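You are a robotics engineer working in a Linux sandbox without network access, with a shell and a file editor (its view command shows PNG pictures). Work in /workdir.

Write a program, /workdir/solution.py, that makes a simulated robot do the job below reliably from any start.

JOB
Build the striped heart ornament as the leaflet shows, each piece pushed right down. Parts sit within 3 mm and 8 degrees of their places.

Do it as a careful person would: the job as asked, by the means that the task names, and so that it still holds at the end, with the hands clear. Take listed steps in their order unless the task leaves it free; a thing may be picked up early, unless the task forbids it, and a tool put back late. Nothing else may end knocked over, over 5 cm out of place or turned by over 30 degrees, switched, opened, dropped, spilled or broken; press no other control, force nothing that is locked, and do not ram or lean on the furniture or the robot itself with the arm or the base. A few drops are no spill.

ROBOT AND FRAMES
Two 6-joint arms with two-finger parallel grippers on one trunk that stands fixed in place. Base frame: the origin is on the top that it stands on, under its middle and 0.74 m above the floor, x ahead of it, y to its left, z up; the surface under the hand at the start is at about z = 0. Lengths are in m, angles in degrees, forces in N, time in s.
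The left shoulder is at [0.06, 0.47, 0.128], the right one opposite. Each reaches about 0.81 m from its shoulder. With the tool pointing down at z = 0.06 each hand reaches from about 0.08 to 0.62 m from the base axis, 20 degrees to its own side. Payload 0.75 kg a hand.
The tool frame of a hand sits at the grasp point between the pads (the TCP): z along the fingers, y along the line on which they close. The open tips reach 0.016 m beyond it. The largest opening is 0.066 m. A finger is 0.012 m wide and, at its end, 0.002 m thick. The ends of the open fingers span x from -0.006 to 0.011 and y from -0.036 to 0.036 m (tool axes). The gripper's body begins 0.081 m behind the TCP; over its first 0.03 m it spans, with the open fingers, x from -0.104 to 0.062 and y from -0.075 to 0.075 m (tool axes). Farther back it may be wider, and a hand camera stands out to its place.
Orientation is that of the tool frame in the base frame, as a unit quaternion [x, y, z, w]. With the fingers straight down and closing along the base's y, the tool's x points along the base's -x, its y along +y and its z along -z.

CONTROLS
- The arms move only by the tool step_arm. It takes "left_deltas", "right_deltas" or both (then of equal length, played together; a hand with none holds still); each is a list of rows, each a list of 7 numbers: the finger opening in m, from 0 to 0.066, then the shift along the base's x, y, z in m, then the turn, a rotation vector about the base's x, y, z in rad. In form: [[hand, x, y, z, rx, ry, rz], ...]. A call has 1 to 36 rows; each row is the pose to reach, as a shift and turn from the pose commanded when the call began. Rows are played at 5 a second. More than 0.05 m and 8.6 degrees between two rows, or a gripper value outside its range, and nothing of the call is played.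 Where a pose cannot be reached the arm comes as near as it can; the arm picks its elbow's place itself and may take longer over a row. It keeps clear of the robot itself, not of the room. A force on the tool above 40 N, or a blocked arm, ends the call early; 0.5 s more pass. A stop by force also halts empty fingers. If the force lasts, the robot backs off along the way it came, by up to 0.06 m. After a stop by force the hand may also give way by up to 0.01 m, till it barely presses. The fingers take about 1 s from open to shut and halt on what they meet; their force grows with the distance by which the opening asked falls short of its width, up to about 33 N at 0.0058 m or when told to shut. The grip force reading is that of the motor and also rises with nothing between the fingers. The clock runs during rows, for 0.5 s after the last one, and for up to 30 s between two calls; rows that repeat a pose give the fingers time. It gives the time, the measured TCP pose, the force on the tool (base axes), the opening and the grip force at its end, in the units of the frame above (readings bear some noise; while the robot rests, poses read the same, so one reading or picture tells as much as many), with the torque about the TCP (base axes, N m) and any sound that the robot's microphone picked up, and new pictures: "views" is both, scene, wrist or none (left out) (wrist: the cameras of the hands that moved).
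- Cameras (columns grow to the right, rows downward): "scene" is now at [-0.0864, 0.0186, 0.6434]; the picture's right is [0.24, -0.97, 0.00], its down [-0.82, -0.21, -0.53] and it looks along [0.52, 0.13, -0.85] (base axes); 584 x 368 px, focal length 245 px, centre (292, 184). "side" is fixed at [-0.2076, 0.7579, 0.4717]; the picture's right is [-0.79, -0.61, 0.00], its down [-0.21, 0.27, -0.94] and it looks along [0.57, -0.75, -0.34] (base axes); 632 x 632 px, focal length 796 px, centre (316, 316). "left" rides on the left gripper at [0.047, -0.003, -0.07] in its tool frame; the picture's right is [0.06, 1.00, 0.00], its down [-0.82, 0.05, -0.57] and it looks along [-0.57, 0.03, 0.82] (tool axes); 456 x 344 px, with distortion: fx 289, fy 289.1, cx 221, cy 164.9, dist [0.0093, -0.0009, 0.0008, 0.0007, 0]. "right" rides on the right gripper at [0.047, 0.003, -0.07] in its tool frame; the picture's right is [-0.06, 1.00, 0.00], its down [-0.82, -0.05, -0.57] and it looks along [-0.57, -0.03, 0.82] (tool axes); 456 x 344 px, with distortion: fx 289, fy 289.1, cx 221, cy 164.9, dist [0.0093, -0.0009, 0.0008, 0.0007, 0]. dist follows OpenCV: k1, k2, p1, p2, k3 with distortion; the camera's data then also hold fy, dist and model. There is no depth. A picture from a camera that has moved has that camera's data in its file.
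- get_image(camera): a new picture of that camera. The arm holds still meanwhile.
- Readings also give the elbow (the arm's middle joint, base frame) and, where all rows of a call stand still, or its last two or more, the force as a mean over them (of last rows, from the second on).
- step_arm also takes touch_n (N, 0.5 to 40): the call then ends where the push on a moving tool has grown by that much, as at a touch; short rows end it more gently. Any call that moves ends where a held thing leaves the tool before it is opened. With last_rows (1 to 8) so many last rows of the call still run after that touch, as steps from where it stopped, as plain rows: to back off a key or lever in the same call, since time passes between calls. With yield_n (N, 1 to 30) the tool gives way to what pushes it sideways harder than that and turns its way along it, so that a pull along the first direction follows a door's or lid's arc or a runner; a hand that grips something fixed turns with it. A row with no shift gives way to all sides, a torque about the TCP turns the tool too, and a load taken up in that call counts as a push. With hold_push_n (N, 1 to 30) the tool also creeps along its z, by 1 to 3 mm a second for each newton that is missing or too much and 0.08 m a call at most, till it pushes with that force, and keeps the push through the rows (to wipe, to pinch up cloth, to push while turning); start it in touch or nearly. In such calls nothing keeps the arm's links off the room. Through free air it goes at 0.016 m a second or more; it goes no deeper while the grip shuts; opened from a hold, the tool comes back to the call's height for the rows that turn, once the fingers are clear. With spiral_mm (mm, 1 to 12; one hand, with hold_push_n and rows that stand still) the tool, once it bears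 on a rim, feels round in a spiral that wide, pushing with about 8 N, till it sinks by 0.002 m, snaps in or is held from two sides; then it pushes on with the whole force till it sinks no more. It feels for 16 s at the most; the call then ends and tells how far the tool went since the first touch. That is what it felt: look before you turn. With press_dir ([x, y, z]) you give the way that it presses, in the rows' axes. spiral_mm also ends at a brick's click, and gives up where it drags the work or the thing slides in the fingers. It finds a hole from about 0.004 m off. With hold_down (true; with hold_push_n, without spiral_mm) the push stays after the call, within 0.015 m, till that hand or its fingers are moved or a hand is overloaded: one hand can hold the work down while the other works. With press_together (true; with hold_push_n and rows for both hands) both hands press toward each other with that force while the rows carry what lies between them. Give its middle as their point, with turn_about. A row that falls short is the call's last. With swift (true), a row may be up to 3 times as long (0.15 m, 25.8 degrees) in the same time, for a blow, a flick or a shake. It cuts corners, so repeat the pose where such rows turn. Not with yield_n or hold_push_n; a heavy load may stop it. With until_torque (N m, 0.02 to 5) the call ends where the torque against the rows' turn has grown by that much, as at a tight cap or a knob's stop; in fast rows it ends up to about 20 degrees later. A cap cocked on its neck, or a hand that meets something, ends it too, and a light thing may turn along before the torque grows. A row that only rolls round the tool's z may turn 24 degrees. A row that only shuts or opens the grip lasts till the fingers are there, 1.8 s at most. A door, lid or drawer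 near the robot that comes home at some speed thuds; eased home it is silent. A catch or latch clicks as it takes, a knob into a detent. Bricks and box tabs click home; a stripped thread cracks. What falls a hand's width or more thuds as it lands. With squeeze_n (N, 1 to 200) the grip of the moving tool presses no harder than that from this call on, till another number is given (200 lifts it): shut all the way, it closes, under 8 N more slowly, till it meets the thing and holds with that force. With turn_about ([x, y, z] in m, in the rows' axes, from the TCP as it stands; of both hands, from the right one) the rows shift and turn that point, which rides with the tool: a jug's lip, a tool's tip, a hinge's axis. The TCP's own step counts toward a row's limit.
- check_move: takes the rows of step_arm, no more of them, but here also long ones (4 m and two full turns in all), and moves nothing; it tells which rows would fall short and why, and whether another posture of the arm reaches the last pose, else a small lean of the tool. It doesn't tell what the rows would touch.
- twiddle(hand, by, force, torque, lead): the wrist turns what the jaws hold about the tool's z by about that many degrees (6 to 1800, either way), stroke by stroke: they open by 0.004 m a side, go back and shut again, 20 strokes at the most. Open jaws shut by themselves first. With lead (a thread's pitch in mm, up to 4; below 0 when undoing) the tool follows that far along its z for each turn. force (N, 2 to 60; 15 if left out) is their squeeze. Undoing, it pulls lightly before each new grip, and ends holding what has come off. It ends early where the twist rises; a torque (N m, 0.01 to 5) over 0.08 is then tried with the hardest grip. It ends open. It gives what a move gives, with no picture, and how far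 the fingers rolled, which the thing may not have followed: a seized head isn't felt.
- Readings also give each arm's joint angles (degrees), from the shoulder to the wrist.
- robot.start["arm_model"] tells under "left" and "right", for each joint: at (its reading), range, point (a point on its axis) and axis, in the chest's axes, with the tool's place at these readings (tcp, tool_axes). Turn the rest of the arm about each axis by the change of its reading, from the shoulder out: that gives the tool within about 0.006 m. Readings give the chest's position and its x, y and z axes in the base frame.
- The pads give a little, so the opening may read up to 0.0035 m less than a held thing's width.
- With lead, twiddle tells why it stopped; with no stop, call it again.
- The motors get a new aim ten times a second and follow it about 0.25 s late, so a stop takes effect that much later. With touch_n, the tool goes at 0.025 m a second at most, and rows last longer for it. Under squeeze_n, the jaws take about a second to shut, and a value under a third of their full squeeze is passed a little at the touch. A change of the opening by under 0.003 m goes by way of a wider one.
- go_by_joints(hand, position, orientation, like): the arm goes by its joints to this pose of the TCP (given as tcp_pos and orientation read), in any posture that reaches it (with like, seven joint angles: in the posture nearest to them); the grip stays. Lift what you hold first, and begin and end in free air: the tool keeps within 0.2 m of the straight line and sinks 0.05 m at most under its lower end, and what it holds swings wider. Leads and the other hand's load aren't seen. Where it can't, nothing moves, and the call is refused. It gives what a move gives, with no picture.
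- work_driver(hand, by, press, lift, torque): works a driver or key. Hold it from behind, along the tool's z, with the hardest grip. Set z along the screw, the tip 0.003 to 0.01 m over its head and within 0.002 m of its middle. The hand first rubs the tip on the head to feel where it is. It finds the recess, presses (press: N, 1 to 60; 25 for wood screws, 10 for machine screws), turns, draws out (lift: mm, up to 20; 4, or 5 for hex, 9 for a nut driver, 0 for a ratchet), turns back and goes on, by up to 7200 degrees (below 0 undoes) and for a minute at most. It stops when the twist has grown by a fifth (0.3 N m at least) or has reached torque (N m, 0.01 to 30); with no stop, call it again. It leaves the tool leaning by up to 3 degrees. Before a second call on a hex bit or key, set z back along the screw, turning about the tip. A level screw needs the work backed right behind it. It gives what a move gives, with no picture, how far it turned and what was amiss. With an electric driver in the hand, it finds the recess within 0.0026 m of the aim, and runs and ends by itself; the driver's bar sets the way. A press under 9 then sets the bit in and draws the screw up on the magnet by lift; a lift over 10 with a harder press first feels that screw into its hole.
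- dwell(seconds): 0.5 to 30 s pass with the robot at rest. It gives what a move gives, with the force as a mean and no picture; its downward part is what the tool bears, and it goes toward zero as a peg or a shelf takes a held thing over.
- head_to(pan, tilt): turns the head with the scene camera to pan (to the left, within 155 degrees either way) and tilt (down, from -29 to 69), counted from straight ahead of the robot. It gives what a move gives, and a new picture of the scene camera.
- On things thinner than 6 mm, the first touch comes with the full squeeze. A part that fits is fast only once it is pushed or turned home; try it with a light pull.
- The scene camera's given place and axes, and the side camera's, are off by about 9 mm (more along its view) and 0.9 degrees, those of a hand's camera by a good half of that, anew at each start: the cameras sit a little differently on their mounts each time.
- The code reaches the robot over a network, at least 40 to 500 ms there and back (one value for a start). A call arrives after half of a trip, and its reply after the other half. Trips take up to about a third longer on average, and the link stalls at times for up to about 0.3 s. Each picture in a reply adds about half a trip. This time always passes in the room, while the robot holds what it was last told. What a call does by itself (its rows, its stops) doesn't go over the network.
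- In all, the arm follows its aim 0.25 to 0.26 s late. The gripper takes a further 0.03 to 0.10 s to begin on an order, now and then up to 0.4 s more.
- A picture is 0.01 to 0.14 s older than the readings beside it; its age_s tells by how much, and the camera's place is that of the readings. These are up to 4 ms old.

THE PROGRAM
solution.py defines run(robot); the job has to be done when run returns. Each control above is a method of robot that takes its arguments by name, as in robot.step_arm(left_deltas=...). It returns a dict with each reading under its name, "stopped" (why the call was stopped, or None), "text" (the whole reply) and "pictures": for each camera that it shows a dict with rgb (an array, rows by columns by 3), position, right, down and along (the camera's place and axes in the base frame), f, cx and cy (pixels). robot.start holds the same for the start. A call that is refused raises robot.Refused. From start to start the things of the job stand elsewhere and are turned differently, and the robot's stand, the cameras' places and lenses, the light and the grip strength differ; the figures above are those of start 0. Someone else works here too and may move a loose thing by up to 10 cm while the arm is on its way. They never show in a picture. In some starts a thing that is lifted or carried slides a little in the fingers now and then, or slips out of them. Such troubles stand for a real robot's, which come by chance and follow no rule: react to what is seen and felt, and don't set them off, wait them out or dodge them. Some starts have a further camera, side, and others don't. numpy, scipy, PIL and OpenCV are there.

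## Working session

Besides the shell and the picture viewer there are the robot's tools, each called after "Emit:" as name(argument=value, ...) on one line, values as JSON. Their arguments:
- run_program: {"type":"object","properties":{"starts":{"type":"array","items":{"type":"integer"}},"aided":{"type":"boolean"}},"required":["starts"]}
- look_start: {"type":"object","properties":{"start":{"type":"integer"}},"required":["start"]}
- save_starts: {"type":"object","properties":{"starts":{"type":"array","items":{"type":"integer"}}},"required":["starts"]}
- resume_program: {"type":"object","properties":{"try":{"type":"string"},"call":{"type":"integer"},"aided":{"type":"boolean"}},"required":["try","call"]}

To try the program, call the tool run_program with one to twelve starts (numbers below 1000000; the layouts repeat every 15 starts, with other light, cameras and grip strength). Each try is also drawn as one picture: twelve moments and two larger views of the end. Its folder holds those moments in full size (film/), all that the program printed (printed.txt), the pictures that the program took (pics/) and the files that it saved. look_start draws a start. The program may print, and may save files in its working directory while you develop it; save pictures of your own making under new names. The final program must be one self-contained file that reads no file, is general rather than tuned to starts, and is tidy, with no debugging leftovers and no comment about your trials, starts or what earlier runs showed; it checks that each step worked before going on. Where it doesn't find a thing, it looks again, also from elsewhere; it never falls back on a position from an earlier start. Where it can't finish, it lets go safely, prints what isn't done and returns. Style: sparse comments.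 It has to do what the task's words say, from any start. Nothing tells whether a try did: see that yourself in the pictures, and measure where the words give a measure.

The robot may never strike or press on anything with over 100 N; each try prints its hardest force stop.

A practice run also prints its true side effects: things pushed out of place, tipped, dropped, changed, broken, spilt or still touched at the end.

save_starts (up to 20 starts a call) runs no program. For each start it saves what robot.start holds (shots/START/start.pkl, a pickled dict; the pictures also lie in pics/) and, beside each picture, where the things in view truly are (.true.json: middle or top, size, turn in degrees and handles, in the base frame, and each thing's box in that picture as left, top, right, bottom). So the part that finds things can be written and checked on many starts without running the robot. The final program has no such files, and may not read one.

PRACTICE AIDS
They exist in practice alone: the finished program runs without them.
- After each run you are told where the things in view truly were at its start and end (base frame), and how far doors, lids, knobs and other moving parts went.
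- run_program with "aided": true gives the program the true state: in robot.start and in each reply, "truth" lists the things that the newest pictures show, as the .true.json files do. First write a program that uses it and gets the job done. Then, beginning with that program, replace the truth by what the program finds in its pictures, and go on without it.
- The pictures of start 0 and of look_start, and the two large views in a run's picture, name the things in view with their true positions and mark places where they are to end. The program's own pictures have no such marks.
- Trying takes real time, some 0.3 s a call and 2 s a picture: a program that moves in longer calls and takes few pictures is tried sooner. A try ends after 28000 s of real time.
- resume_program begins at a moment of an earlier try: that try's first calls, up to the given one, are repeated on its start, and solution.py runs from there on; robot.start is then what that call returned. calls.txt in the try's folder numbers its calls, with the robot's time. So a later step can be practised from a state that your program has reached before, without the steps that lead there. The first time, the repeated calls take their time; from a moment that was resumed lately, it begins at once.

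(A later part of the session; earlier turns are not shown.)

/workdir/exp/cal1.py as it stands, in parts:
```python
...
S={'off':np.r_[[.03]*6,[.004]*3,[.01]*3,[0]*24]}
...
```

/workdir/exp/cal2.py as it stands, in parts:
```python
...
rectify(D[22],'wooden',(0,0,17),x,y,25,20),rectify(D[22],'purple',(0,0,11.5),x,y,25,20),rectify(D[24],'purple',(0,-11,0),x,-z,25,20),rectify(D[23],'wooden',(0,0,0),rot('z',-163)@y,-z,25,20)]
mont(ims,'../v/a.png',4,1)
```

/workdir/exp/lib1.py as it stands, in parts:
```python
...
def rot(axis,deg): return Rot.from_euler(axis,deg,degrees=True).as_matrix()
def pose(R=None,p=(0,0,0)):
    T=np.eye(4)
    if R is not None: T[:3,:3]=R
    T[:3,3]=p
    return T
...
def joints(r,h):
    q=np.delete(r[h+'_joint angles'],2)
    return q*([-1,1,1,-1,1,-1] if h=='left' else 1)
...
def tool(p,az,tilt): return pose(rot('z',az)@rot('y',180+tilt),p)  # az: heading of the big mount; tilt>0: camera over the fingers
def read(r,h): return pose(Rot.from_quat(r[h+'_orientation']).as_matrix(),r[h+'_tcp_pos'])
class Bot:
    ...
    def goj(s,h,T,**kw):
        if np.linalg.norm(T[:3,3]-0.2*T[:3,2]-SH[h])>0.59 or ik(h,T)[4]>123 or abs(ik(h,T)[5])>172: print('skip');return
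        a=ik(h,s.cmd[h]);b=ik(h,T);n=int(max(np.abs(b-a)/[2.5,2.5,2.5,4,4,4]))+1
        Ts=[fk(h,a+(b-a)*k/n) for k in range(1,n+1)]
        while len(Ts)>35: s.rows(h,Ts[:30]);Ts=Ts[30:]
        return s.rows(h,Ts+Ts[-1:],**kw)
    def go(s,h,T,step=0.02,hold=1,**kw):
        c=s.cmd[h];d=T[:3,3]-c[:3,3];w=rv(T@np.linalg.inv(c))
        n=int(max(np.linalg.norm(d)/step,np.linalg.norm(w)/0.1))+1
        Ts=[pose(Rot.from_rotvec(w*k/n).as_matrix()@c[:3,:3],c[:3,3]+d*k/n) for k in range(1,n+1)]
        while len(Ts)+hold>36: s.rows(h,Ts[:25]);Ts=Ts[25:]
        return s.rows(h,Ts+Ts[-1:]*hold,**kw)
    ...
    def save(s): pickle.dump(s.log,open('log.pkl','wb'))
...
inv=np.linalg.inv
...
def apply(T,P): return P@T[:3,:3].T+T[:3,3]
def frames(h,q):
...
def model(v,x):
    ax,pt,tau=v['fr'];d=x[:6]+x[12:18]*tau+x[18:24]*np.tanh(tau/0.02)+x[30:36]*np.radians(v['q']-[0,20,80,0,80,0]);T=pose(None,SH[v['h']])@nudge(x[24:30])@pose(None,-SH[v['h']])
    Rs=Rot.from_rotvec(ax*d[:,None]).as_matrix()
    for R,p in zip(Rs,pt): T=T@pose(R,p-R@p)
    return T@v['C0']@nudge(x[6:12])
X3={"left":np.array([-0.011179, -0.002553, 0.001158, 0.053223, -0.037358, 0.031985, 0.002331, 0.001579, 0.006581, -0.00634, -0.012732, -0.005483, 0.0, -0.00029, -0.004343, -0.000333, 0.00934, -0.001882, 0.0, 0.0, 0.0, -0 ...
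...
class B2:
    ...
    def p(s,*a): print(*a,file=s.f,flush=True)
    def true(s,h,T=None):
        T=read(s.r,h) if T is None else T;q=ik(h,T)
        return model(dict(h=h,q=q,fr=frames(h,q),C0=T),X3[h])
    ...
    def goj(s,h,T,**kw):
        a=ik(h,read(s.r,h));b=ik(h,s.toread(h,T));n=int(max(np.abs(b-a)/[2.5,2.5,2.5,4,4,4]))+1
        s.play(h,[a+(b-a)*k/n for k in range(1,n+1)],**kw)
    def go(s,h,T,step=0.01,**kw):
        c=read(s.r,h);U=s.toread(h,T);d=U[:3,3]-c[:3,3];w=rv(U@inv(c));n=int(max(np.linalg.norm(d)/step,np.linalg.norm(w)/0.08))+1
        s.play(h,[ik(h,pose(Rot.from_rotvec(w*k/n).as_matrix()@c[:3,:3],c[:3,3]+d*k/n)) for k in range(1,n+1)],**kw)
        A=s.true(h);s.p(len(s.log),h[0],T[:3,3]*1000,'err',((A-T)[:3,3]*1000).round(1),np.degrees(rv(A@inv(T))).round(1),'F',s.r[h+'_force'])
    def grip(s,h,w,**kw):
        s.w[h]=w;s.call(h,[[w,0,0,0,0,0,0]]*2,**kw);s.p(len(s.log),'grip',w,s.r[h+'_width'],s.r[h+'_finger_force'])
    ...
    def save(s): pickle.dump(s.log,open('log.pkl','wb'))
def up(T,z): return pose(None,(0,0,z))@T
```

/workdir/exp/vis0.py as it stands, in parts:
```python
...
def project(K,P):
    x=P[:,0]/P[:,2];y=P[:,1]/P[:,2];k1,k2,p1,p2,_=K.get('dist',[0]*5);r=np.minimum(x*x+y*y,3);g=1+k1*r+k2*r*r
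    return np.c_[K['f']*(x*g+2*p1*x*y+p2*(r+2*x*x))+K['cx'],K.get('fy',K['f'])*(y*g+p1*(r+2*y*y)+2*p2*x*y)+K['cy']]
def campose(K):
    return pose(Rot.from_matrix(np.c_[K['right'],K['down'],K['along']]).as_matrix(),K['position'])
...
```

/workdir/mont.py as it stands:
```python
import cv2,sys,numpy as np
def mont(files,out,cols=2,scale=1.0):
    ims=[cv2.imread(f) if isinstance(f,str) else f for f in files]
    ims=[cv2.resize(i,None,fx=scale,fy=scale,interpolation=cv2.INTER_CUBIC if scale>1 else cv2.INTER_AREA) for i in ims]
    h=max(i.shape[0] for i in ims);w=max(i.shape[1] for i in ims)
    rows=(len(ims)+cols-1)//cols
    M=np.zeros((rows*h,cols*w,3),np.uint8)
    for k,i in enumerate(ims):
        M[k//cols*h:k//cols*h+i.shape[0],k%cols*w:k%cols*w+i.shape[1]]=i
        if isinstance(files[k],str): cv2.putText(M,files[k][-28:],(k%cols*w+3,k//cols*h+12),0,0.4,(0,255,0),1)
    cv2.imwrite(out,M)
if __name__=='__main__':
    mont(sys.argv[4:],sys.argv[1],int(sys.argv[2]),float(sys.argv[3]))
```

Emit:
run_program(starts=[3], aided=true)

```text
start 3: the program ran to its end; ended at 61 s after 35 calls; force stops 0; side effects: none; picture: runs/006_start3/film.png
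truly, at the start (base frame, m): square dowel middle [0.255, 0.18, 0.09], turned -90.0 degrees; wooden spool middle [0.258, -0.225, 0.026], turned 163.0 degrees; purple heart slat middle [0.26, -0.295, 0.021], turned -66.0 degrees; blue heart slat middle [0.346, 0.182, 0.021], turned 23.0 degrees; white heart slat middle [0.399, -0.154, 0.021], turned 13.0 degrees; teal heart slat middle [0.41, 0.356, 0.021], turned -166.0 degrees; pink heart slat middle [0.221, 0.047, 0.027], turned 84.0 degrees; red heart lobe middle [0.253, 0.286, 0.029], turned 134.0 degrees; red heart lobe middle [0.422, -0.034, 0.029], turned -16.0 degrees; cast oval base middle [0.31, 0.035, 0.025], turned -90.0 degrees; heart project board middle [0.35, 0.035, 0.015], turned -90.0 degrees; striped ornament leaflet middle [0.596, 0.035, 0.133], turned -90.0 degrees; tea towel middle [0.357, -0.45, 0.021], its own corners [[0.47, -0.361, 0.014], [0.467, -0.447, 0.01], [0.261, -0.543, 0.001], [0.388, -0.409, 0.046]], 21% lying open
truly, at the end (base frame, m): square dowel middle [0.192, 0.033, 0.032], turned 174.0 degrees; wooden spool middle [0.258, -0.225, 0.026], turned 163.0 degrees; purple heart slat middle [0.26, -0.295, 0.021], turned -66.0 degrees; blue heart slat middle [0.346, 0.182, 0.021], turned 23.0 degrees; white heart slat middle [0.399, -0.154, 0.021], turned 13.0 degrees; teal heart slat middle [0.41, 0.356, 0.021], turned -166.0 degrees; pink heart slat middle [0.221, 0.047, 0.027], turned 84.0 degrees; red heart lobe middle [0.253, 0.286, 0.029], turned 134.0 degrees; red heart lobe middle [0.422, -0.034, 0.029], turned -16.0 degrees; cast oval base middle [0.31, 0.035, 0.025], turned -90.0 degrees; heart project board middle [0.35, 0.035, 0.015], turned -90.0 degrees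; tea towel middle [0.357, -0.45, 0.021], its own corners [[0.47, -0.361, 0.014], [0.467, -0.447, 0.01], [0.261, -0.543, 0.001], [0.388, -0.409, 0.046]], 21% lying open; striped ornament leaflet middle [0.596, 0.035, 0.133], turned -90.0 degrees; thread spool middle [0.66, -0.515, 0.022], turned 90.0 degrees
```

```bash
cd /workdir; d=runs/$(ls runs|tail -1); cat $d/log.txt; python3 - <<E
import cv2,glob
from mont import mont
L=sorted(glob.glob('$d/pics/*left.png'))[1:];S=sorted(glob.glob('$d/pics/*side.png'))[1:]
mont([L[i] for i in (0,1,2,4,5,7)]+[cv2.resize(cv2.imread(S[i])[220:392,190:418],None,fx=2,fy=2,interpolation=cv2.INTER_CUBIC) for i in (1,-1)],'v/a.png',4,1)
E
```

```text
1 r [ 300. -400.  250.] err [-1.2 -0.2  1.7] [0.7 0.3 0.1] F [6.3, 2.0, 2.5]
2 l [300. 100. 280.] err [ 1.4 -0.1 -0.7] [ 0.1 -0.3 -0. ] F [-0.2, 1.2, -5.0]
4 grip 0.022 0.0218 0.0
5 grip 0.0 0.0 21.6
6 grip 0.04 0.04 0.0
7 l [255. 180. 190.] err [-0.5 -0.  -2.8] [ 0.6 -0.  -0.2] F [0.9, 0.0, 3.5]
8 l [255. 180. 160.] err [-0.9  0.4  1. ] [ 0.1  0.1 -0.3] F [1.2, 0.2, 4.4]
9 l [255. 180. 150.] err [-0.6  0.1 -0.2] [-0.1  0.2 -0. ] F [0.2, 0.4, 4.7]
10 l [255. 180. 150.] err [ 1.  -1.   0.1] [-0.4 -0.1  0.4] F [-4.8, 3.9, -2.2]
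11 grip 0 0.0112 28.1
12 l [255. 180. 175.] err [-0.1 -0.4  1.8] [-0.2 -0.2  0.2] F [1.0, -0.8, -5.3]
13 l [255. 180. 210.] err [ 1.3 -0.4 -0.9] [ 0.3  0.1 -0.3] F [0.2, -1.4, -5.3]
   T square dowel [0.258, 0.182, 0.148] -91.0 0 [0.067, 0.228]
14 l [310.  35. 212.] err [ 0.8  1.4 -4. ] [ 0.3 -0.  -0. ] F [-5.3, 7.0, -4.3]
15 l [310.  35. 197.] err [-0.9  1.3 -2. ] [0.4 0.3 0.1] F [-0.1, -0.1, 3.1]
16 l [310.  35. 190.] err [-0.5 -0.2 -0.4] [-0.1 -0.  -0. ] F [1.0, -1.1, 4.0]
17 l [310.  35. 186.] err [-1.  -0.7  0.8] [-0.2  0.2 -0.2] F [0.2, -0.5, 2.8]
18 l [310.  35. 184.] err [-0.2 -0.1 -0.3] [-0.2 -0.   0.2] F [1.0, -0.8, 3.9]
   T square dowel [0.311, 0.037, 0.122] -90.0 0 [0.042, 0.203]
19 l [310.  35. 179.] err [ 0.4 -0.4  3.6] [-0.2 -0.1  0.3] F [-0.6, 1.8, 5.8]
   T square dowel [0.312, 0.036, 0.121] -90.0 1 [0.041, 0.202]
20 l [310.  35. 172.] err [-0.1 -3.9 10.5] [-1.4 -0.5  0.3] F [1.8, -4.2, 14.9]
   T square dowel [0.312, 0.034, 0.121] -90.0 2 [0.041, 0.202]
21 l [310.  35. 162.] err [-0.2 -6.1 19.8] [-2.7 -1.1 -0. ] F [1.7, -5.2, 27.5]
   T square dowel [0.312, 0.033, 0.121] -90.0 3 [0.04, 0.202]
22 l [310.  35. 156.] err [-0.5 -2.5  9.6] [-1.1 -1.3 -0.3] F [-1.3, -1.5, 31.0]
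   T square dowel [0.312, 0.035, 0.121] -91.0 2 [0.04, 0.202]
23 l [310.  35. 152.] err [ 0.9 -0.4  1.1] [ 0.  -0.3 -0.4] F [-1.8, -1.1, 31.0]
   T square dowel [0.313, 0.036, 0.121] -91.0 1 [0.041, 0.202]
24 grip 0.04 0.0398 0.0
   T square dowel [0.295, 0.034, 0.119] -101.0 14 [0.039, 0.199]
25 l [310.  35. 222.] err [ 2.4 -1.3 -3.2] [0.4 0.1 0.1] F [0.6, -1.6, -5.2]
   T square dowel [0.192, 0.033, 0.032] 174.0 109 [-0.001, 0.065]
   T cast oval base [0.31, 0.035, 0.025] -90.0 0 [0.009, 0.041]
```

View /workdir/v/a.png

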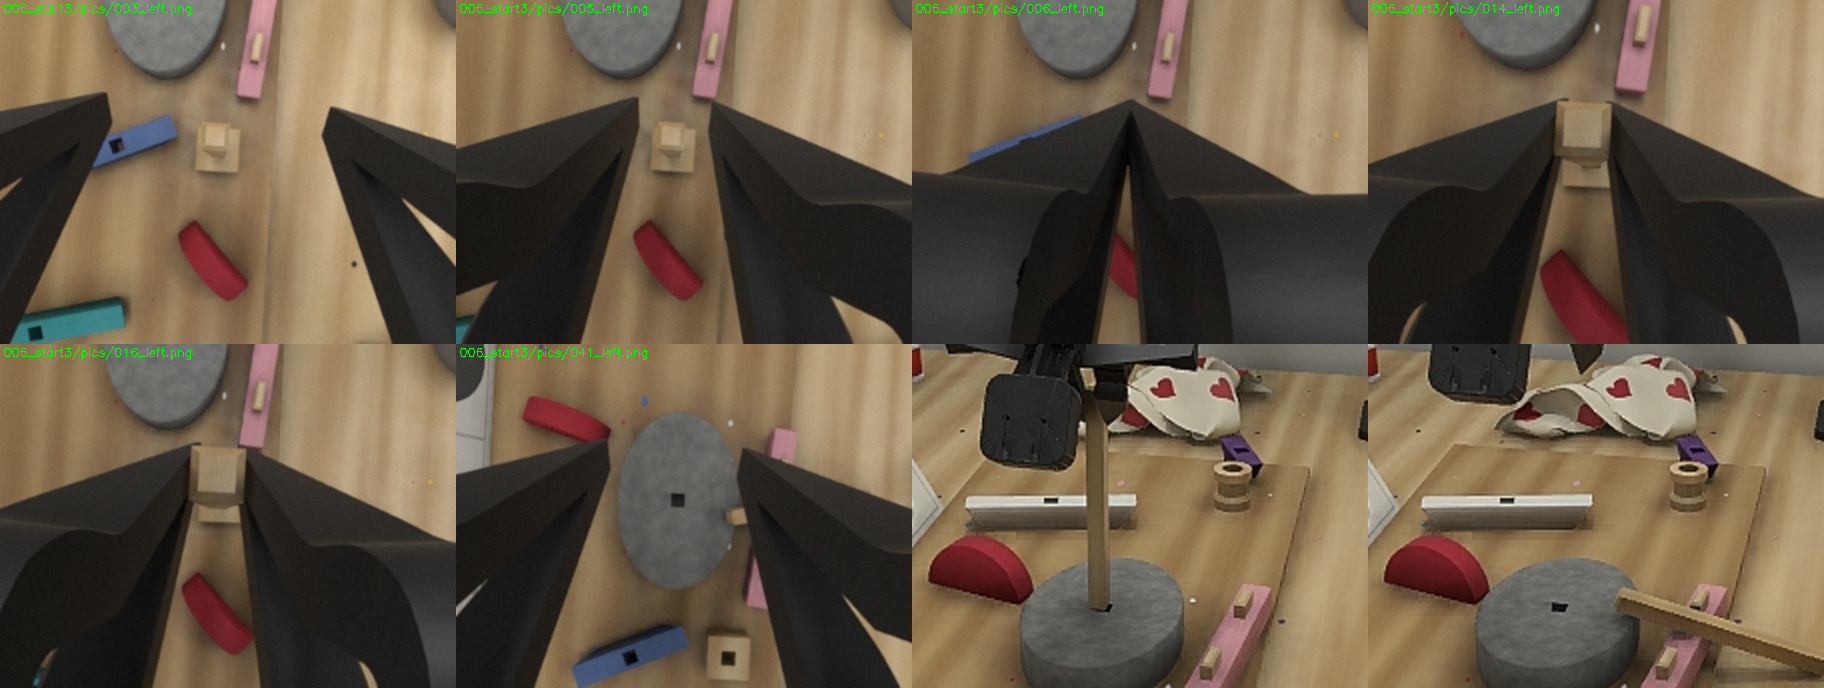

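```bash
cd /workdir; cat exp/lib1.py - > solution.py <<'E'
def run(robot):
    b=B2(robot)
    park={'left':tool([0.25,0.36,0.27],0,0),'right':tool([0.25,-0.36,0.27],0,0)}
    def truth(n,near=None):
        L=[t for t in robot.get_image(camera='scene')['truth'] if n in t['name']]
        if not L: L=[t for t in robot.get_image(camera='side')['truth'] if n in t['name']]
        t=min(L,key=lambda t:0 if near is None else np.linalg.norm(np.array(t['centre'])-near))
        b.p('   T',t['name'],t['centre'],t['yaw'],t['tilt'],t['foot_top_z']);return t
    for h in park: b.goj(h,park[h])
    jobs=[('dowel','left',90,60,0.091,0,0.041,0.012,0,None),('wooden','right',180,52,0.032,0,None,0.041,0,None),('purple','right',114,45,0.022,0.008,None,0.075,0,None),
      ('blue h','left',203,30,0.018,0.0,None,0.098,0,None),('white','right',193,30,0.018,0,None,0.121,0,None),('teal','left',194,30,0.018,0,None,0.144,0,None),('pink','left',84,30,0.018,0,None,0.167,0,None),
      ('lobe','left',-46,25,0.025,0,0.202,0.19,-0.042,[.253,.286,0]),('lobe','left',180,30,0.025,0,0.202,0.19,0.042,[.43,0,0])]
    try:
      for n,h,az,tilt,gz,back,entry,seat,dy,near in jobs:
        b.p('====',n);t=truth(n,near)
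        for k in range(2):
            a=az if n in('dowel','wooden') else t['yaw']+180*round((az-t['yaw'])/180)
            G=tool([t['centre'][0]+back*np.cos(np.radians(a)),t['centre'][1]+back*np.sin(np.radians(a)),t['foot_top_z'][0]+gz],a,tilt)
            b.w[h]=0.05
            b.goj(h,up(G,(0.27 if k==0 else 0.12)-G[2,3]) if n!='dowel' else up(G,0.12),views='wrist' if k else 'none')
            if k==0: t=truth(n,near)
        for z in(0.03,0.008,0): b.go(h,up(G,z))
        b.grip(h,0);b.go(h,up(G,0.03),step=.005);b.go(h,up(G,0.27-G[2,3]),step=.02,views='wrist')
        if entry is None: entry=top
        s=1 if h=='left' else -1
        P=tool([0.31,0.035+dy+s*back,entry+gz],90*s,tilt)
        Q=P.copy();Q[:3,3]=[.3,.15*s,.27];b.goj(h,Q)
        b.goj(h,up(P,0.025))
        for z in(0.015,0.008,0.004):
            b.go(h,up(P,z),views='wrist' if z<.005 else 'none')
            if z<.01:
                t=truth(n,P[:3,3]);A=b.true(h)[:3,3]
                P[:3,3]=A+[0.31-t['centre'][0],0.035+dy-t['centre'][1],entry-t['foot_top_z'][0]]
        D=entry-seat
        for z in [0.004,0.01]+list(np.arange(0.025,D-0.005,0.04))+[D,D+0.005]:
            b.go(h,up(P,-z),step=.003)
            if b.true(h)[2,3]-P[2,3]+z>0.007: break
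        t=truth(n,P[:3,3])
        b.grip(h,0.05,views='wrist')
        A=b.true(h);A[1,3]+=s*0.01
        b.go(h,up(A,0.27-A[2,3]),step=.02,views='wrist');t=truth(n,P[:3,3])
        if n=='dowel': top=t['foot_top_z'][1]
        b.goj(h,Q);b.goj(h,park[h])
    finally: b.save()
E
```

```text
(no output)
```

Emit:
run_program(starts=[3], aided=true)

```text
start 3: the program crashed; ended at 445 s after 194 calls; force stops 2, the hardest at 42 N; side effects: none; picture: runs/007_start3/film.png
truly, at the start (base frame, m): square dowel middle [0.255, 0.18, 0.09], turned -90.0 degrees; wooden spool middle [0.258, -0.225, 0.026], turned 163.0 degrees; purple heart slat middle [0.26, -0.295, 0.021], turned -66.0 degrees; blue heart slat middle [0.346, 0.182, 0.021], turned 23.0 degrees; white heart slat middle [0.399, -0.154, 0.021], turned 13.0 degrees; teal heart slat middle [0.41, 0.356, 0.021], turned -166.0 degrees; pink heart slat middle [0.221, 0.047, 0.027], turned 84.0 degrees; red heart lobe middle [0.253, 0.286, 0.029], turned 134.0 degrees; red heart lobe middle [0.422, -0.034, 0.029], turned -16.0 degrees; cast oval base middle [0.31, 0.035, 0.025], turned -90.0 degrees; heart project board middle [0.35, 0.035, 0.015], turned -90.0 degrees; striped ornament leaflet middle [0.596, 0.035, 0.133], turned -90.0 degrees; tea towel middle [0.357, -0.45, 0.021], its own corners [[0.47, -0.361, 0.014], [0.467, -0.447, 0.01], [0.261, -0.543, 0.001], [0.388, -0.409, 0.046]], 21% lying open
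truly, at the end (base frame, m): square dowel middle [0.312, 0.033, 0.1], turned -90.0 degrees; wooden spool middle [0.311, 0.034, 0.058], turned -103.0 degrees; purple heart slat middle [0.312, 0.033, 0.086], turned 90.0 degrees; blue heart slat middle [0.312, 0.033, 0.109], turned -90.0 degrees; white heart slat middle [0.256, -0.067, 0.021], turned 105.0 degrees; teal heart slat middle [0.313, 0.032, 0.132], turned 90.0 degrees; pink heart slat middle [0.221, 0.047, 0.027], turned 84.0 degrees; red heart lobe middle [0.253, 0.286, 0.029], turned 134.0 degrees; red heart lobe middle [0.422, -0.034, 0.029], turned -16.0 degrees; cast oval base middle [0.31, 0.034, 0.025], turned -90.0 degrees; heart project board middle [0.35, 0.035, 0.015], turned -90.0 degrees; tea towel middle [0.357, -0.45, 0.021], its own corners [[0.47, -0.361, 0.014], [0.467, -0.447, 0.01], [0.261, -0.543, 0.001], [0.388, -0.409, 0.046]], 21% lying open; striped ornament leaflet middle [0.596, 0.035, 0.133], turned -90.0 degrees
solution.py:20: RuntimeWarning: invalid value encountered in arccos
  al=np.degrees(np.arccos((a*a+d*d-b*b)/(2*a*d)));be=np.degrees(np.arccos((b*b+d*d-a*a)/(2*b*d)))
  r = _umath_linalg.det(a, signature=signature)
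Traceback (most recent call last):
  File "solution.py", line 146, in run
    b.go(h,up(P,z),views='wrist' if z<.005 else 'none')
    ~~~~^^^^^^^^^^^^^^^^^^^^^^^^^^^^^^^^^^^^^^^^^^^^^^^
  File "solution.py", line 107, in go
    c=read(s.r,h);U=s.toread(h,T);d=U[:3,3]-c[:3,3];w=rv(U@inv(c));n=int(max(np.linalg.norm(d)/step,np.linalg.norm(w)/0.08))+1
                    ~~~~~~~~^^^^^
  File "solution.py", line 88, in toread
    for k in range(3): U=U@inv(s.true(h,U))@T
                               ~~~~~~^^^^^
  File "solution.py", line 84, in true
    T=read(s.r,h) if T is None else T;q=ik(h,T)
                                        ~~^^^^^
  File "solution.py", line 24, in ik
    return np.r_[q1,q2,q3,Rot.from_matrix(M).as_euler('XYX',degrees=True)]
                          ~~~~~~~~~~~~~~~^^^
  File "scipy/spatial/transform/_rotation.pyx", line 1159, in scipy.spatial.transform._rotation.Rotation.from_matrix
numpy.linalg.LinAlgError: SVD did not converge
```

```bash
cd /workdir; d=runs/$(ls runs|tail -1); tr -s ' ' < $d/log.txt | awk '/====/{k=0} / T /{k++} (k>=4||/====|!|grip/){print}' | cut -c1-230; cp $d/film.png v/a.png
```

```text
==== dowel
8 grip 0 0.0109 28.4
 T square dowel [0.312, 0.033, 0.129] -90.0 1 [0.049, 0.21]
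16 l [308.2 34.32 128.18] err [-0.1 0.3 0.6] [-0.1 0.2 -0.1] F [0.0, -2.0, 2.2]
17 l [308.2 34.32 122.18] err [-0.1 0.3 -0.8] [ 0.2 0.2 -0.3] F [0.6, -0.8, 3.5]
18 l [308.2 34.32 103.18] err [ 0.9 -1.1 6.8] [-0.9 0.1 0.7] F [-0.7, 1.7, 9.7]
19 l [308.2 34.32 98.18] err [ 0.9 -2.4 11.1] [-1.4 -0.2 0.3] F [-5.7, 4.0, 15.8]
 T square dowel [0.31, 0.033, 0.099] -90.0 2 [0.019, 0.18]
20 grip 0.05 0.0498 0.0
21 l [307.01 45.74 270. ] err [ 5.1 -2.9 -1.9] [ 0. -0.7 0.1] F [0.1, -1.8, -5.5]
 T square dowel [0.31, 0.035, 0.1] -90.0 0 [0.019, 0.18]
==== wooden
29 grip 0 0.0277 28.3
 T wooden spool [0.31, 0.036, 0.203] -104.0 1 [0.185, 0.22]
38 r [313.03 39. 211.2 ] err [-1.6 0.4 -2.2] [-0.3 -0. 0.3] F [-1.4, 1.2, 2.5]
39 r [313.03 39. 205.2 ] err [-0.1 -1.2 -0. ] [-0.3 0.2 0.1] F [0.9, 0.6, 3.5]
40 r [313.03 39. 190.2 ] err [ 0.1 -0.9 0. ] [-0.2 0.2 -0.1] F [1.0, 0.0, 3.7]
41 r [313.03 39. 150.2 ] err [-0.8 -0.5 -0. ] [ 0.1 -0.2 -0.2] F [1.1, 0.2, 3.3]
42 r [313.03 39. 110.2 ] err [-1.1 -0.4 0.4] [ 0.2 -0. 0.2] F [1.1, 0.2, 2.9]
43 r [313.03 39. 76.2 ] err [0.1 0.4 1.3] [ 0.2 -0.1 0.1] F [1.2, 1.3, 2.5]
44 r [313.03 39. 71.2 ] err [ 0.7 -0. 3.7] [ 0.3 0.1 -0.4] F [0.7, -2.6, 5.9]
 T wooden spool [0.311, 0.035, 0.058] -104.0 1 [0.041, 0.075]
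45 grip 0.05 0.0496 0.1
46 r [313.68 28.99 270. ] err [ 2.8 3.4 -5.8] [-0.4 -0.1 0.2] F [1.0, 1.4, -4.4]
 T wooden spool [0.311, 0.035, 0.058] -104.0 0 [0.041, 0.075]
==== purple
54 grip 0 0.0213 27.6
 T purple heart slat [0.31, 0.035, 0.195] 90.0 0 [0.183, 0.207]
63 r [313.49 25.95 199.11] err [ 0.2 -0. 0.6] [-0.1 0.2 -0.2] F [0.4, -0.5, 3.9]
64 r [313.49 25.95 193.11] err [-0.7 -0.6 -0.2] [ 0.1 -0.1 0.1] F [-0.6, -0.9, 1.9]
65 r [313.49 25.95 178.11] err [0.6 0.3 0.8] [-0.1 -0.2 0.2] F [0.4, 0.7, 2.9]
66 r [313.49 25.95 138.11] err [-1. -0.2 -0.3] [ 0.2 0.1 -0.1] F [-0.1, -1.8, 3.3]
67 r [313.49 25.95 98.11] err [-1.1 -1. 1.8] [0.3 0.1 0.2] F [0.0, 0.8, 3.5]
68 r [313.49 25.95 93.11] err [ 0.1 -0.1 3.9] [ 0.3 -0.2 -0.3] F [-2.3, -4.5, 8.1]
 T purple heart slat [0.311, 0.035, 0.087] 90.0 1 [0.075, 0.098]
69 grip 0.05 0.0504 0.0
70 r [313.22 15.64 270. ] err [ 2.9 4.1 -7.2] [-0.4 -0.2 -0.1] F [1.6, 1.5, -3.6]
 T purple heart slat [0.311, 0.035, 0.087] 90.0 0 [0.075, 0.098]
==== blue h
78 grip 0 0.021 28.1
 T blue heart slat [0.31, 0.035, 0.195] -90.0 1 [0.183, 0.207]
87 l [309.32 35.34 194.08] err [-0.6 1. -0.3] [ 0.2 -0.1 0.1] F [1.6, -1.1, 4.0]
88 l [309.32 35.34 188.08] err [-0.6 -0.6 1.6] [-0.2 0. -0.2] F [1.0, -2.1, 2.5]
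89 l [309.32 35.34 173.08] err [ 0.6 1. -0.7] [-0.1 -0.1 0.2] F [1.2, -1.0, 2.9]
90 l [309.32 35.34 133.08] err [-0.7 0.7 -0. ] [-0.1 0. -0. ] F [-0.2, -1.1, 3.4]
91 l [309.32 35.34 116.08] err [-0.4 -0.1 1.2] [ 0. -0.1 -0.2] F [0.7, -0.4, 3.9]
92 l [309.32 35.34 111.08] err [ 0.2 -1.4 3.6] [-0.4 0.1 0.1] F [1.7, -1.3, 7.8]
 T blue heart slat [0.311, 0.033, 0.11] -90.0 1 [0.097, 0.122]
93 grip 0.05 0.0501 0.1
94 l [310.47 45.61 270. ] err [ 1.1 -4.1 -2.4] [-0. 0.2 -0.3] F [-5.8, 6.0, -4.5]
 T blue heart slat [0.311, 0.033, 0.109] -90.0 0 [0.098, 0.121]
==== white
103 grip 0 0.0213 27.9
 T white heart slat [0.31, 0.035, 0.195] 90.0 1 [0.182, 0.207]
113 r [313.08 34.43 194.31] err [-0.7 0.3 2.7] [ 0.3 0.1 -0.2] F [1.4, 2.6, 7.0]
114 r [313.08 34.43 188.31] err [-0.5 2.8 8.4] [ 1.3 -0.3 0.3] F [3.4, 5.7, 13.6]
 T white heart slat [0.31, 0.038, 0.191] 91.0 2 [0.178, 0.205]
115 grip 0.05 0.0501 0.0
116 r [312.11 26.56 270. ] err [ 3.4 0. -12.3] [-1. -0.1 -0. ] F [-5.0, -6.8, -5.0]
 T white heart slat [0.255, -0.067, 0.021] 105.0 180 [0.009, 0.032]
==== teal
125 grip 0 0.0213 28.2
 T teal heart slat [0.312, 0.036, 0.195] 90.0 1 [0.183, 0.207]
135 l [308.93 33.64 194.91] err [-0.8 -0.7 1.3] [-0.2 -0.1 0.1] F [1.1, -0.4, 3.3]
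136 l [308.93 33.64 188.91] err [-1.1 0. -1.1] [ 0.1 -0. -0.3] F [1.0, -2.3, 3.4]
137 l [308.93 33.64 173.91] err [-0.8 0.5 -0.2] [ 0.1 -0.1 -0.5] F [1.2, -0.6, 3.9]
138 l [308.93 33.64 162.91] err [ 1.6 0.1 -0.5] [-0.3 -0.1 0.7] F [1.7, -1.1, 3.2]
139 l [308.93 33.64 157.91] err [-0.1 -0.4 2.4] [-0.2 -0. 0. ] F [0.4, -0.4, 3.1]
 T teal heart slat [0.31, 0.034, 0.153] 90.0 1 [0.141, 0.166]
140 grip 0.05 0.0501 0.2
141 l [308.35 43. 270. ] err [ 2.4 -2.1 -0.6] [-0.1 0.2 -0.1] F [0.3, -1.1, -5.3]
 T teal heart slat [0.31, 0.034, 0.132] 90.0 0 [0.121, 0.144]
==== pink
 ! ['stops so far: 1, the hardest at 42 N', 'stopped in row 3 (left hand): the force on the tool passed its limit at 42 N (the readings are from after the stop); the commanded pose is now the measured one']
 ! ['stops so far: 2, the hardest at 42 N', 'stopped in row 6 (left hand): the force on the tool passed its limit at 40 N (the readings are from after the stop); the commanded pose is now the measured one']
 ! ['stops so far: 2, the hardest at 42 N']
149 grip 0 0.0 21.7
 ! ['stops so far: 2, the hardest at 42 N']
 ! ['stops so far: 2, the hardest at 42 N']
 ! ['stops so far: 2, the hardest at 42 N']
 ! ['stops so far: 2, the hardest at 42 N']
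 ! ['stops so far: 2, the hardest at 42 N']
 ! ['stops so far: 2, the hardest at 42 N']
```

View /workdir/v/a.png

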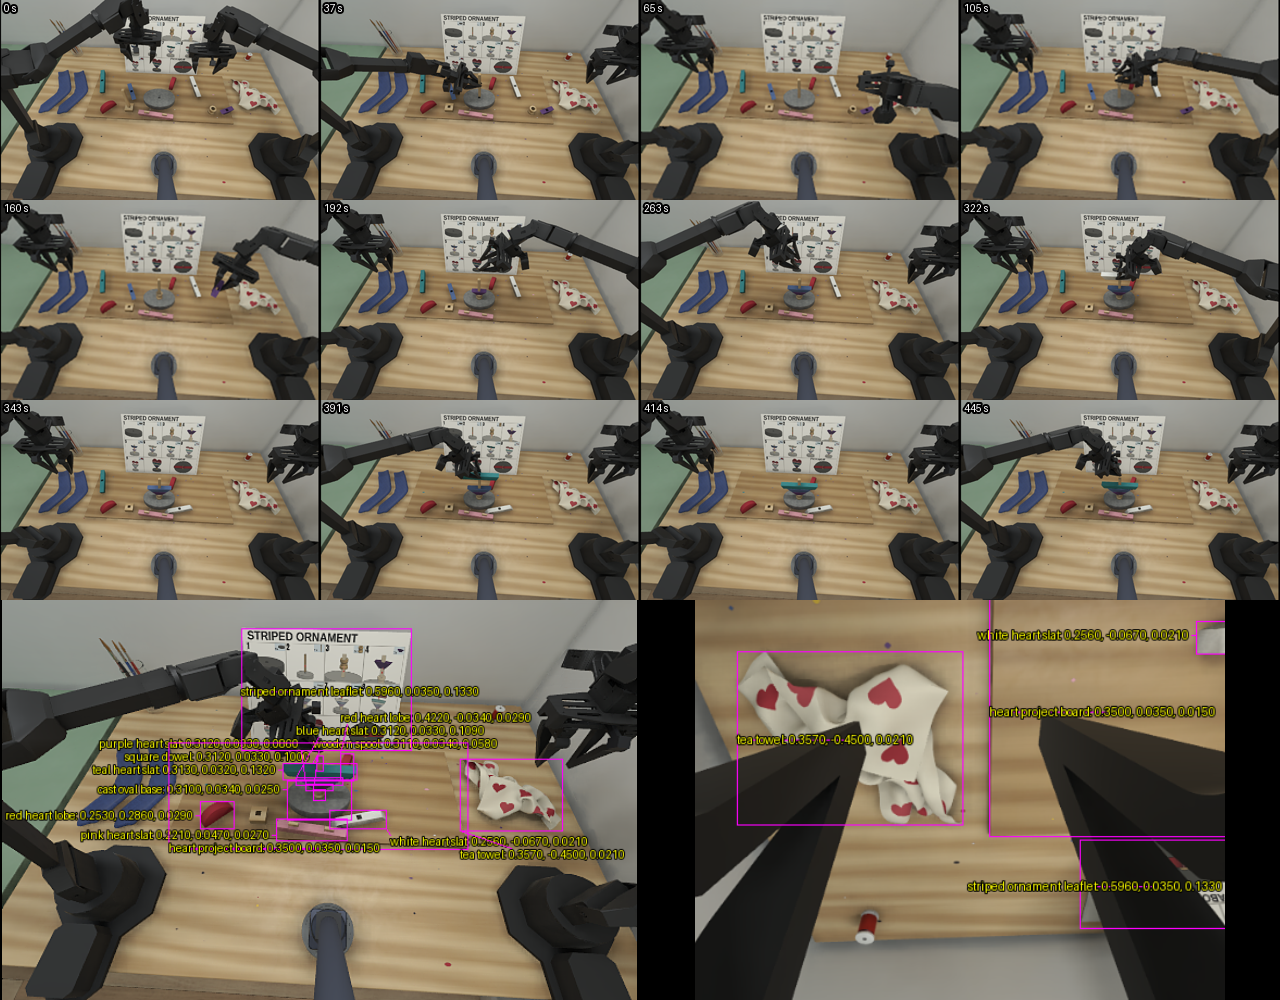

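```bash
cd /workdir; cat exp/lib1.py - > solution.py <<'E'
def run(robot):
    b=B2(robot)
    b.goj('left',tool([0.3,0.4,0.3],0,0))
    b.goj('left',tool([0.33,0.22,0.3],-90,-45),views='scene')
    h='right'
    for w in (0.066,0.022):
        b.w[h]=w
        for az in (range(-105,211,15) if w>.05 else range(180,-91,-45)):
            b.goj(h,tool([0.33,-0.1,0.16],az,0),hold=2)
            r=robot.get_image(camera='left');b.log[-1]['pictures']=r['pictures']
    for az in (-90,-45,0,45,90,135,180):
        b.goj(h,tool([0.33,-0.12,0.24],az,0)) 
        b.goj(h,pose(rot('x',80)@tool([0,0,0],az,0)[:3,:3],[0.33,0.0,0.26]),hold=2)
        r=robot.get_image(camera='left');b.log[-1]['pictures']=r['pictures']
    b.save()
E
```

```text
(no output)
```

Emit:
run_program(starts=[3])

```text
start 3: the program ran to its end; ended at 191 s after 83 calls; force stops 0; side effects: none; picture: runs/008_start3/film.png
truly, at the start (base frame, m): square dowel middle [0.255, 0.18, 0.09], turned -90.0 degrees; wooden spool middle [0.258, -0.225, 0.026], turned 163.0 degrees; purple heart slat middle [0.26, -0.295, 0.021], turned -66.0 degrees; blue heart slat middle [0.346, 0.182, 0.021], turned 23.0 degrees; white heart slat middle [0.399, -0.154, 0.021], turned 13.0 degrees; teal heart slat middle [0.41, 0.356, 0.021], turned -166.0 degrees; pink heart slat middle [0.221, 0.047, 0.027], turned 84.0 degrees; red heart lobe middle [0.253, 0.286, 0.029], turned 134.0 degrees; red heart lobe middle [0.422, -0.034, 0.029], turned -16.0 degrees; cast oval base middle [0.31, 0.035, 0.025], turned -90.0 degrees; heart project board middle [0.35, 0.035, 0.015], turned -90.0 degrees; striped ornament leaflet middle [0.596, 0.035, 0.133], turned -90.0 degrees; tea towel middle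 [0.357, -0.45, 0.021], its own corners [[0.47, -0.361, 0.014], [0.467, -0.447, 0.01], [0.261, -0.543, 0.001], [0.388, -0.409, 0.046]], 21% lying open
truly, at the end (base frame, m): square dowel middle [0.255, 0.18, 0.09], turned -90.0 degrees; wooden spool middle [0.258, -0.225, 0.026], turned 163.0 degrees; purple heart slat middle [0.26, -0.295, 0.021], turned -66.0 degrees; blue heart slat middle [0.346, 0.182, 0.021], turned 23.0 degrees; white heart slat middle [0.399, -0.154, 0.021], turned 13.0 degrees; teal heart slat middle [0.41, 0.356, 0.021], turned -166.0 degrees; pink heart slat middle [0.221, 0.047, 0.027], turned 84.0 degrees; red heart lobe middle [0.253, 0.286, 0.029], turned 134.0 degrees; red heart lobe middle [0.422, -0.034, 0.029], turned -16.0 degrees; cast oval base middle [0.31, 0.035, 0.025], turned -90.0 degrees; heart project board middle [0.35, 0.035, 0.015], turned -90.0 degrees; striped ornament leaflet middle [0.596, 0.035, 0.133], turned -90.0 degrees; blue sock middle [0.349, 0.495, 0.004], its own corners (two of the hem, then the upper outer ends) [[0.208, 0.532, 0.005], [0.341, 0.429, 0.005], [0.501, 0.502, 0.006], [0.474, 0.552, 0.007]], the middle of its top edge [0.321, 0.5, 0.001], 100% lying open
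```

```bash
cd /workdir/exp; cat > carve.py <<'E'
from vis0 import *
from lib1 import *
import sys;sys.path.append('..')
from mont import mont
log=pickle.load(open('../runs/008_start3/log.pkl','rb'))
def true(r,h,T): q=joints(r,h);return model(dict(h=h,q=q,fr=frames(h,q),C0=T),X3[h])
V=[(r['pictures']['left'],inv(true(r,'left',campose(r['pictures']['left'])))@true(r,'right',read(r,'right')),r['right_width']) for r in log if 'left' in r['pictures']]
pickle.dump(V,open('carve.pkl','wb'))
xs=np.arange(-130,91,2);ys=np.arange(-120,121,2);zs=np.arange(-220,31,2)
G=np.stack(np.meshgrid(xs,ys,zs,indexing='ij'),-1).reshape(-1,3)/1000;votes=np.zeros(len(G))
for K,T,w in V:
    dark=cv2.GaussianBlur(K['rgb'],(0,0),.7).max(2)<88
    uv=project(K,apply(T,G)).round().astype(int);ok=(uv>=0).all(1)&(uv<[456,344]).all(1)
    if w<.05: ok&=G[:,2]<-.085
    votes[ok]+=~dark[uv[ok,1],uv[ok,0]]
O=(votes<2).reshape(len(xs),len(ys),len(zs));np.save('hull.npy',G[O.ravel()])
def show(A,a,b):
    im=cv2.cvtColor(cv2.resize(np.where(A.T>0,200-np.minimum(A.T*4,200),255).astype(np.uint8),None,fx=5,fy=5,interpolation=0),8)
    for i in np.flatnonzero(a%20==0): im[::3,i*5+2]=(0,0,255);cv2.putText(im,str(a[i]),(i*5-10,12),0,.4,(255,0,0))
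    for i in np.flatnonzero(b%20==0): im[i*5+2,::3]=(0,0,255);cv2.putText(im,str(b[i]),(0,i*5),0,.4,(255,0,0))
    return im
mont([show(O.sum(1),xs,zs),show(O.sum(0),ys,zs),np.vstack([cv2.resize(V[i][0]['rgb'][::-1,::-1,::-1][70:270,80:380],None,fx=1.6,fy=1.6) for i in (7,1)])],'../v/a.png',3,1)
for z in range(16,-221,-12):
    P=G[O.ravel()]*1000;P=P[np.abs(P[:,2]-z)<1]
    print(z,[(y,int(Q[:,0].min()),int(Q[:,0].max())) for y in(0,12,24,36,48,60,72,84,96) if len(Q:=P[np.abs(np.abs(P[:,1])-y)<1])],np.abs(P[:,1]).max() if len(P) else 0)
E
python3 carve.py
```

```text
16 [] 0
4 [(36, -6, 8)] 46.0
-8 [(36, -10, 10), (48, -10, 10)] 48.0
-20 [(36, -16, 14), (48, -16, 14)] 54.0
-32 [(36, -20, 14), (48, -22, 18)] 58.0
-44 [(36, -24, 18), (48, -26, 22), (60, -24, 24)] 62.0
-56 [(36, -20, -4), (48, -26, 22), (60, -24, 22)] 64.0
-68 [(36, -6, 14), (48, -22, 18), (60, -20, 18)] 66.0
-80 [(0, -22, 56), (12, -24, 18), (24, -30, 28), (36, -28, 26), (48, -28, 24), (60, -20, 18), (72, -18, 14)] 80.0
-92 [(0, -38, 6), (12, -38, 6), (24, -34, 6), (36, -14, 4), (48, -10, -4), (60, -18, 16), (72, -18, 14)] 76.0
-104 [(0, -108, 12), (12, -108, 10), (24, -102, -86)] 26.0
-116 [(0, -112, 8), (12, -112, 8), (24, -108, -24)] 28.0
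-128 [(0, -90, 8), (12, -92, 8), (24, -88, -18)] 26.0
-140 [(0, -20, 14), (12, -20, 14), (24, -14, -6)] 24.0
-152 [(0, -26, 22), (12, -24, 22), (24, -20, 12)] 28.0
-164 [(0, -28, 24), (12, -28, 24), (24, -22, 16)] 32.0
-176 [] 0
-188 [(0, -30, 26), (12, -30, 26), (24, -20, 18)] 32.0
-200 [(0, -28, 26), (12, -28, 24), (24, -18, 16)] 32.0
-212 [(0, -24, 22), (12, -24, 20), (24, -14, 10)] 26.0
```

View /workdir/v/a.png

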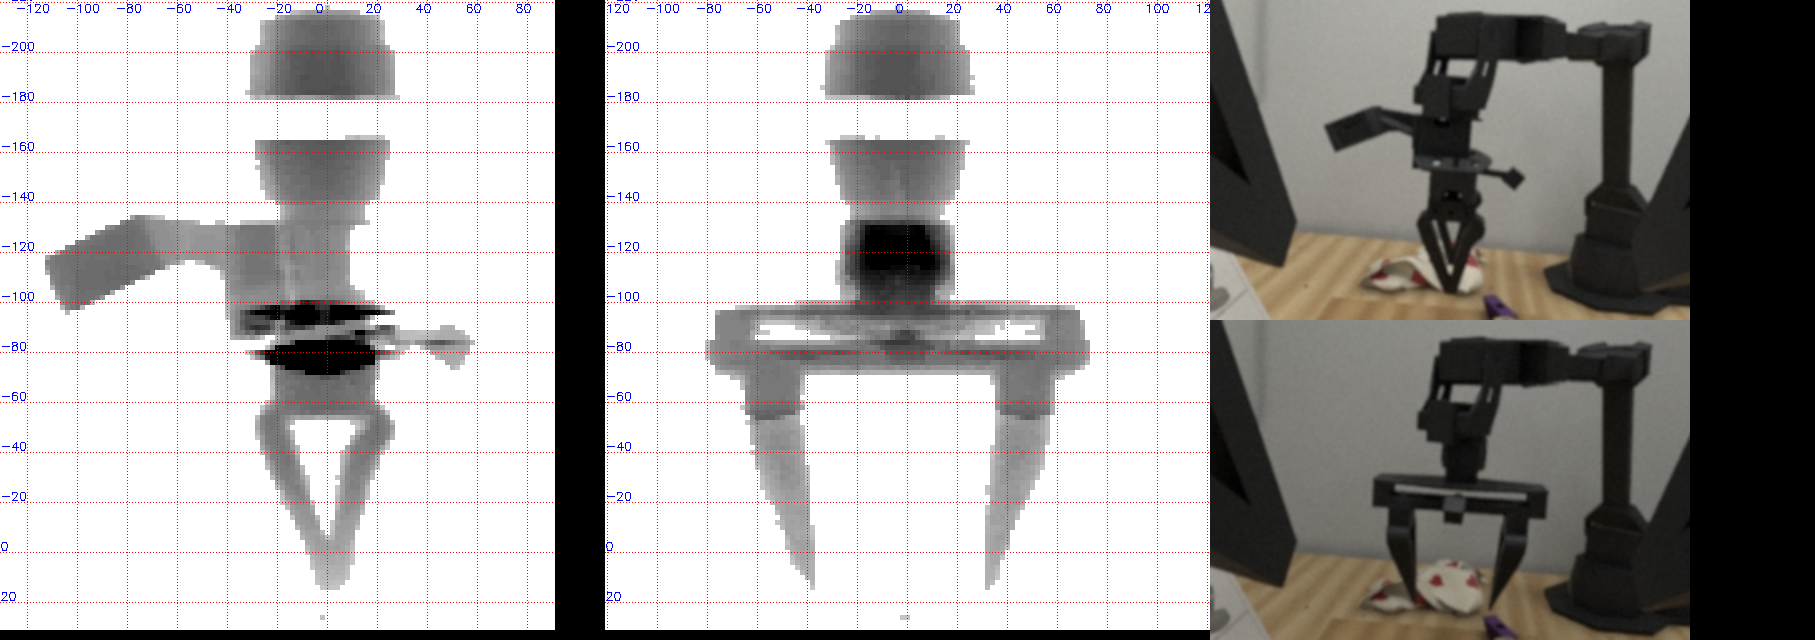

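Emit:
save_starts(starts=[15,16,17,18,19,20,21,22,23,24,25,26,27,28,29])

```text
shots/15: start.pkl, pics/000_scene.true.json, pics/000_right.true.json, pics/000_left.true.json, pics/000_side.true.json
shots/16: start.pkl, pics/000_scene.true.json, pics/000_right.true.json, pics/000_left.true.json, pics/000_side.true.json
shots/17: start.pkl, pics/000_scene.true.json, pics/000_right.true.json, pics/000_left.true.json, pics/000_side.true.json
shots/18: start.pkl, pics/000_scene.true.json, pics/000_right.true.json, pics/000_left.true.json, pics/000_side.true.json
shots/19: start.pkl, pics/000_scene.true.json, pics/000_right.true.json, pics/000_left.true.json, pics/000_side.true.json
shots/20: start.pkl, pics/000_scene.true.json, pics/000_right.true.json, pics/000_left.true.json, pics/000_side.true.json
shots/21: start.pkl, pics/000_scene.true.json, pics/000_right.true.json, pics/000_left.true.json, pics/000_side.true.json
shots/22: start.pkl, pics/000_scene.true.json, pics/000_right.true.json, pics/000_left.true.json, pics/000_side.true.json
shots/23: start.pkl, pics/000_scene.true.json, pics/000_right.true.json, pics/000_left.true.json, pics/000_side.true.json
shots/24: start.pkl, pics/000_scene.true.json, pics/000_right.true.json, pics/000_left.true.json, pics/000_side.true.json
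shots/25: start.pkl, pics/000_scene.true.json, pics/000_right.true.json, pics/000_left.true.json, pics/000_side.true.json
shots/26: start.pkl, pics/000_scene.true.json, pics/000_right.true.json, pics/000_left.true.json, pics/000_side.true.json
shots/27: start.pkl, pics/000_scene.true.json, pics/000_right.true.json, pics/000_left.true.json, pics/000_side.true.json
shots/28: start.pkl, pics/000_scene.true.json, pics/000_right.true.json, pics/000_left.true.json, pics/000_side.true.json
shots/29: start.pkl, pics/000_scene.true.json, pics/000_right.true.json, pics/000_left.true.json, pics/000_side.true.json
```

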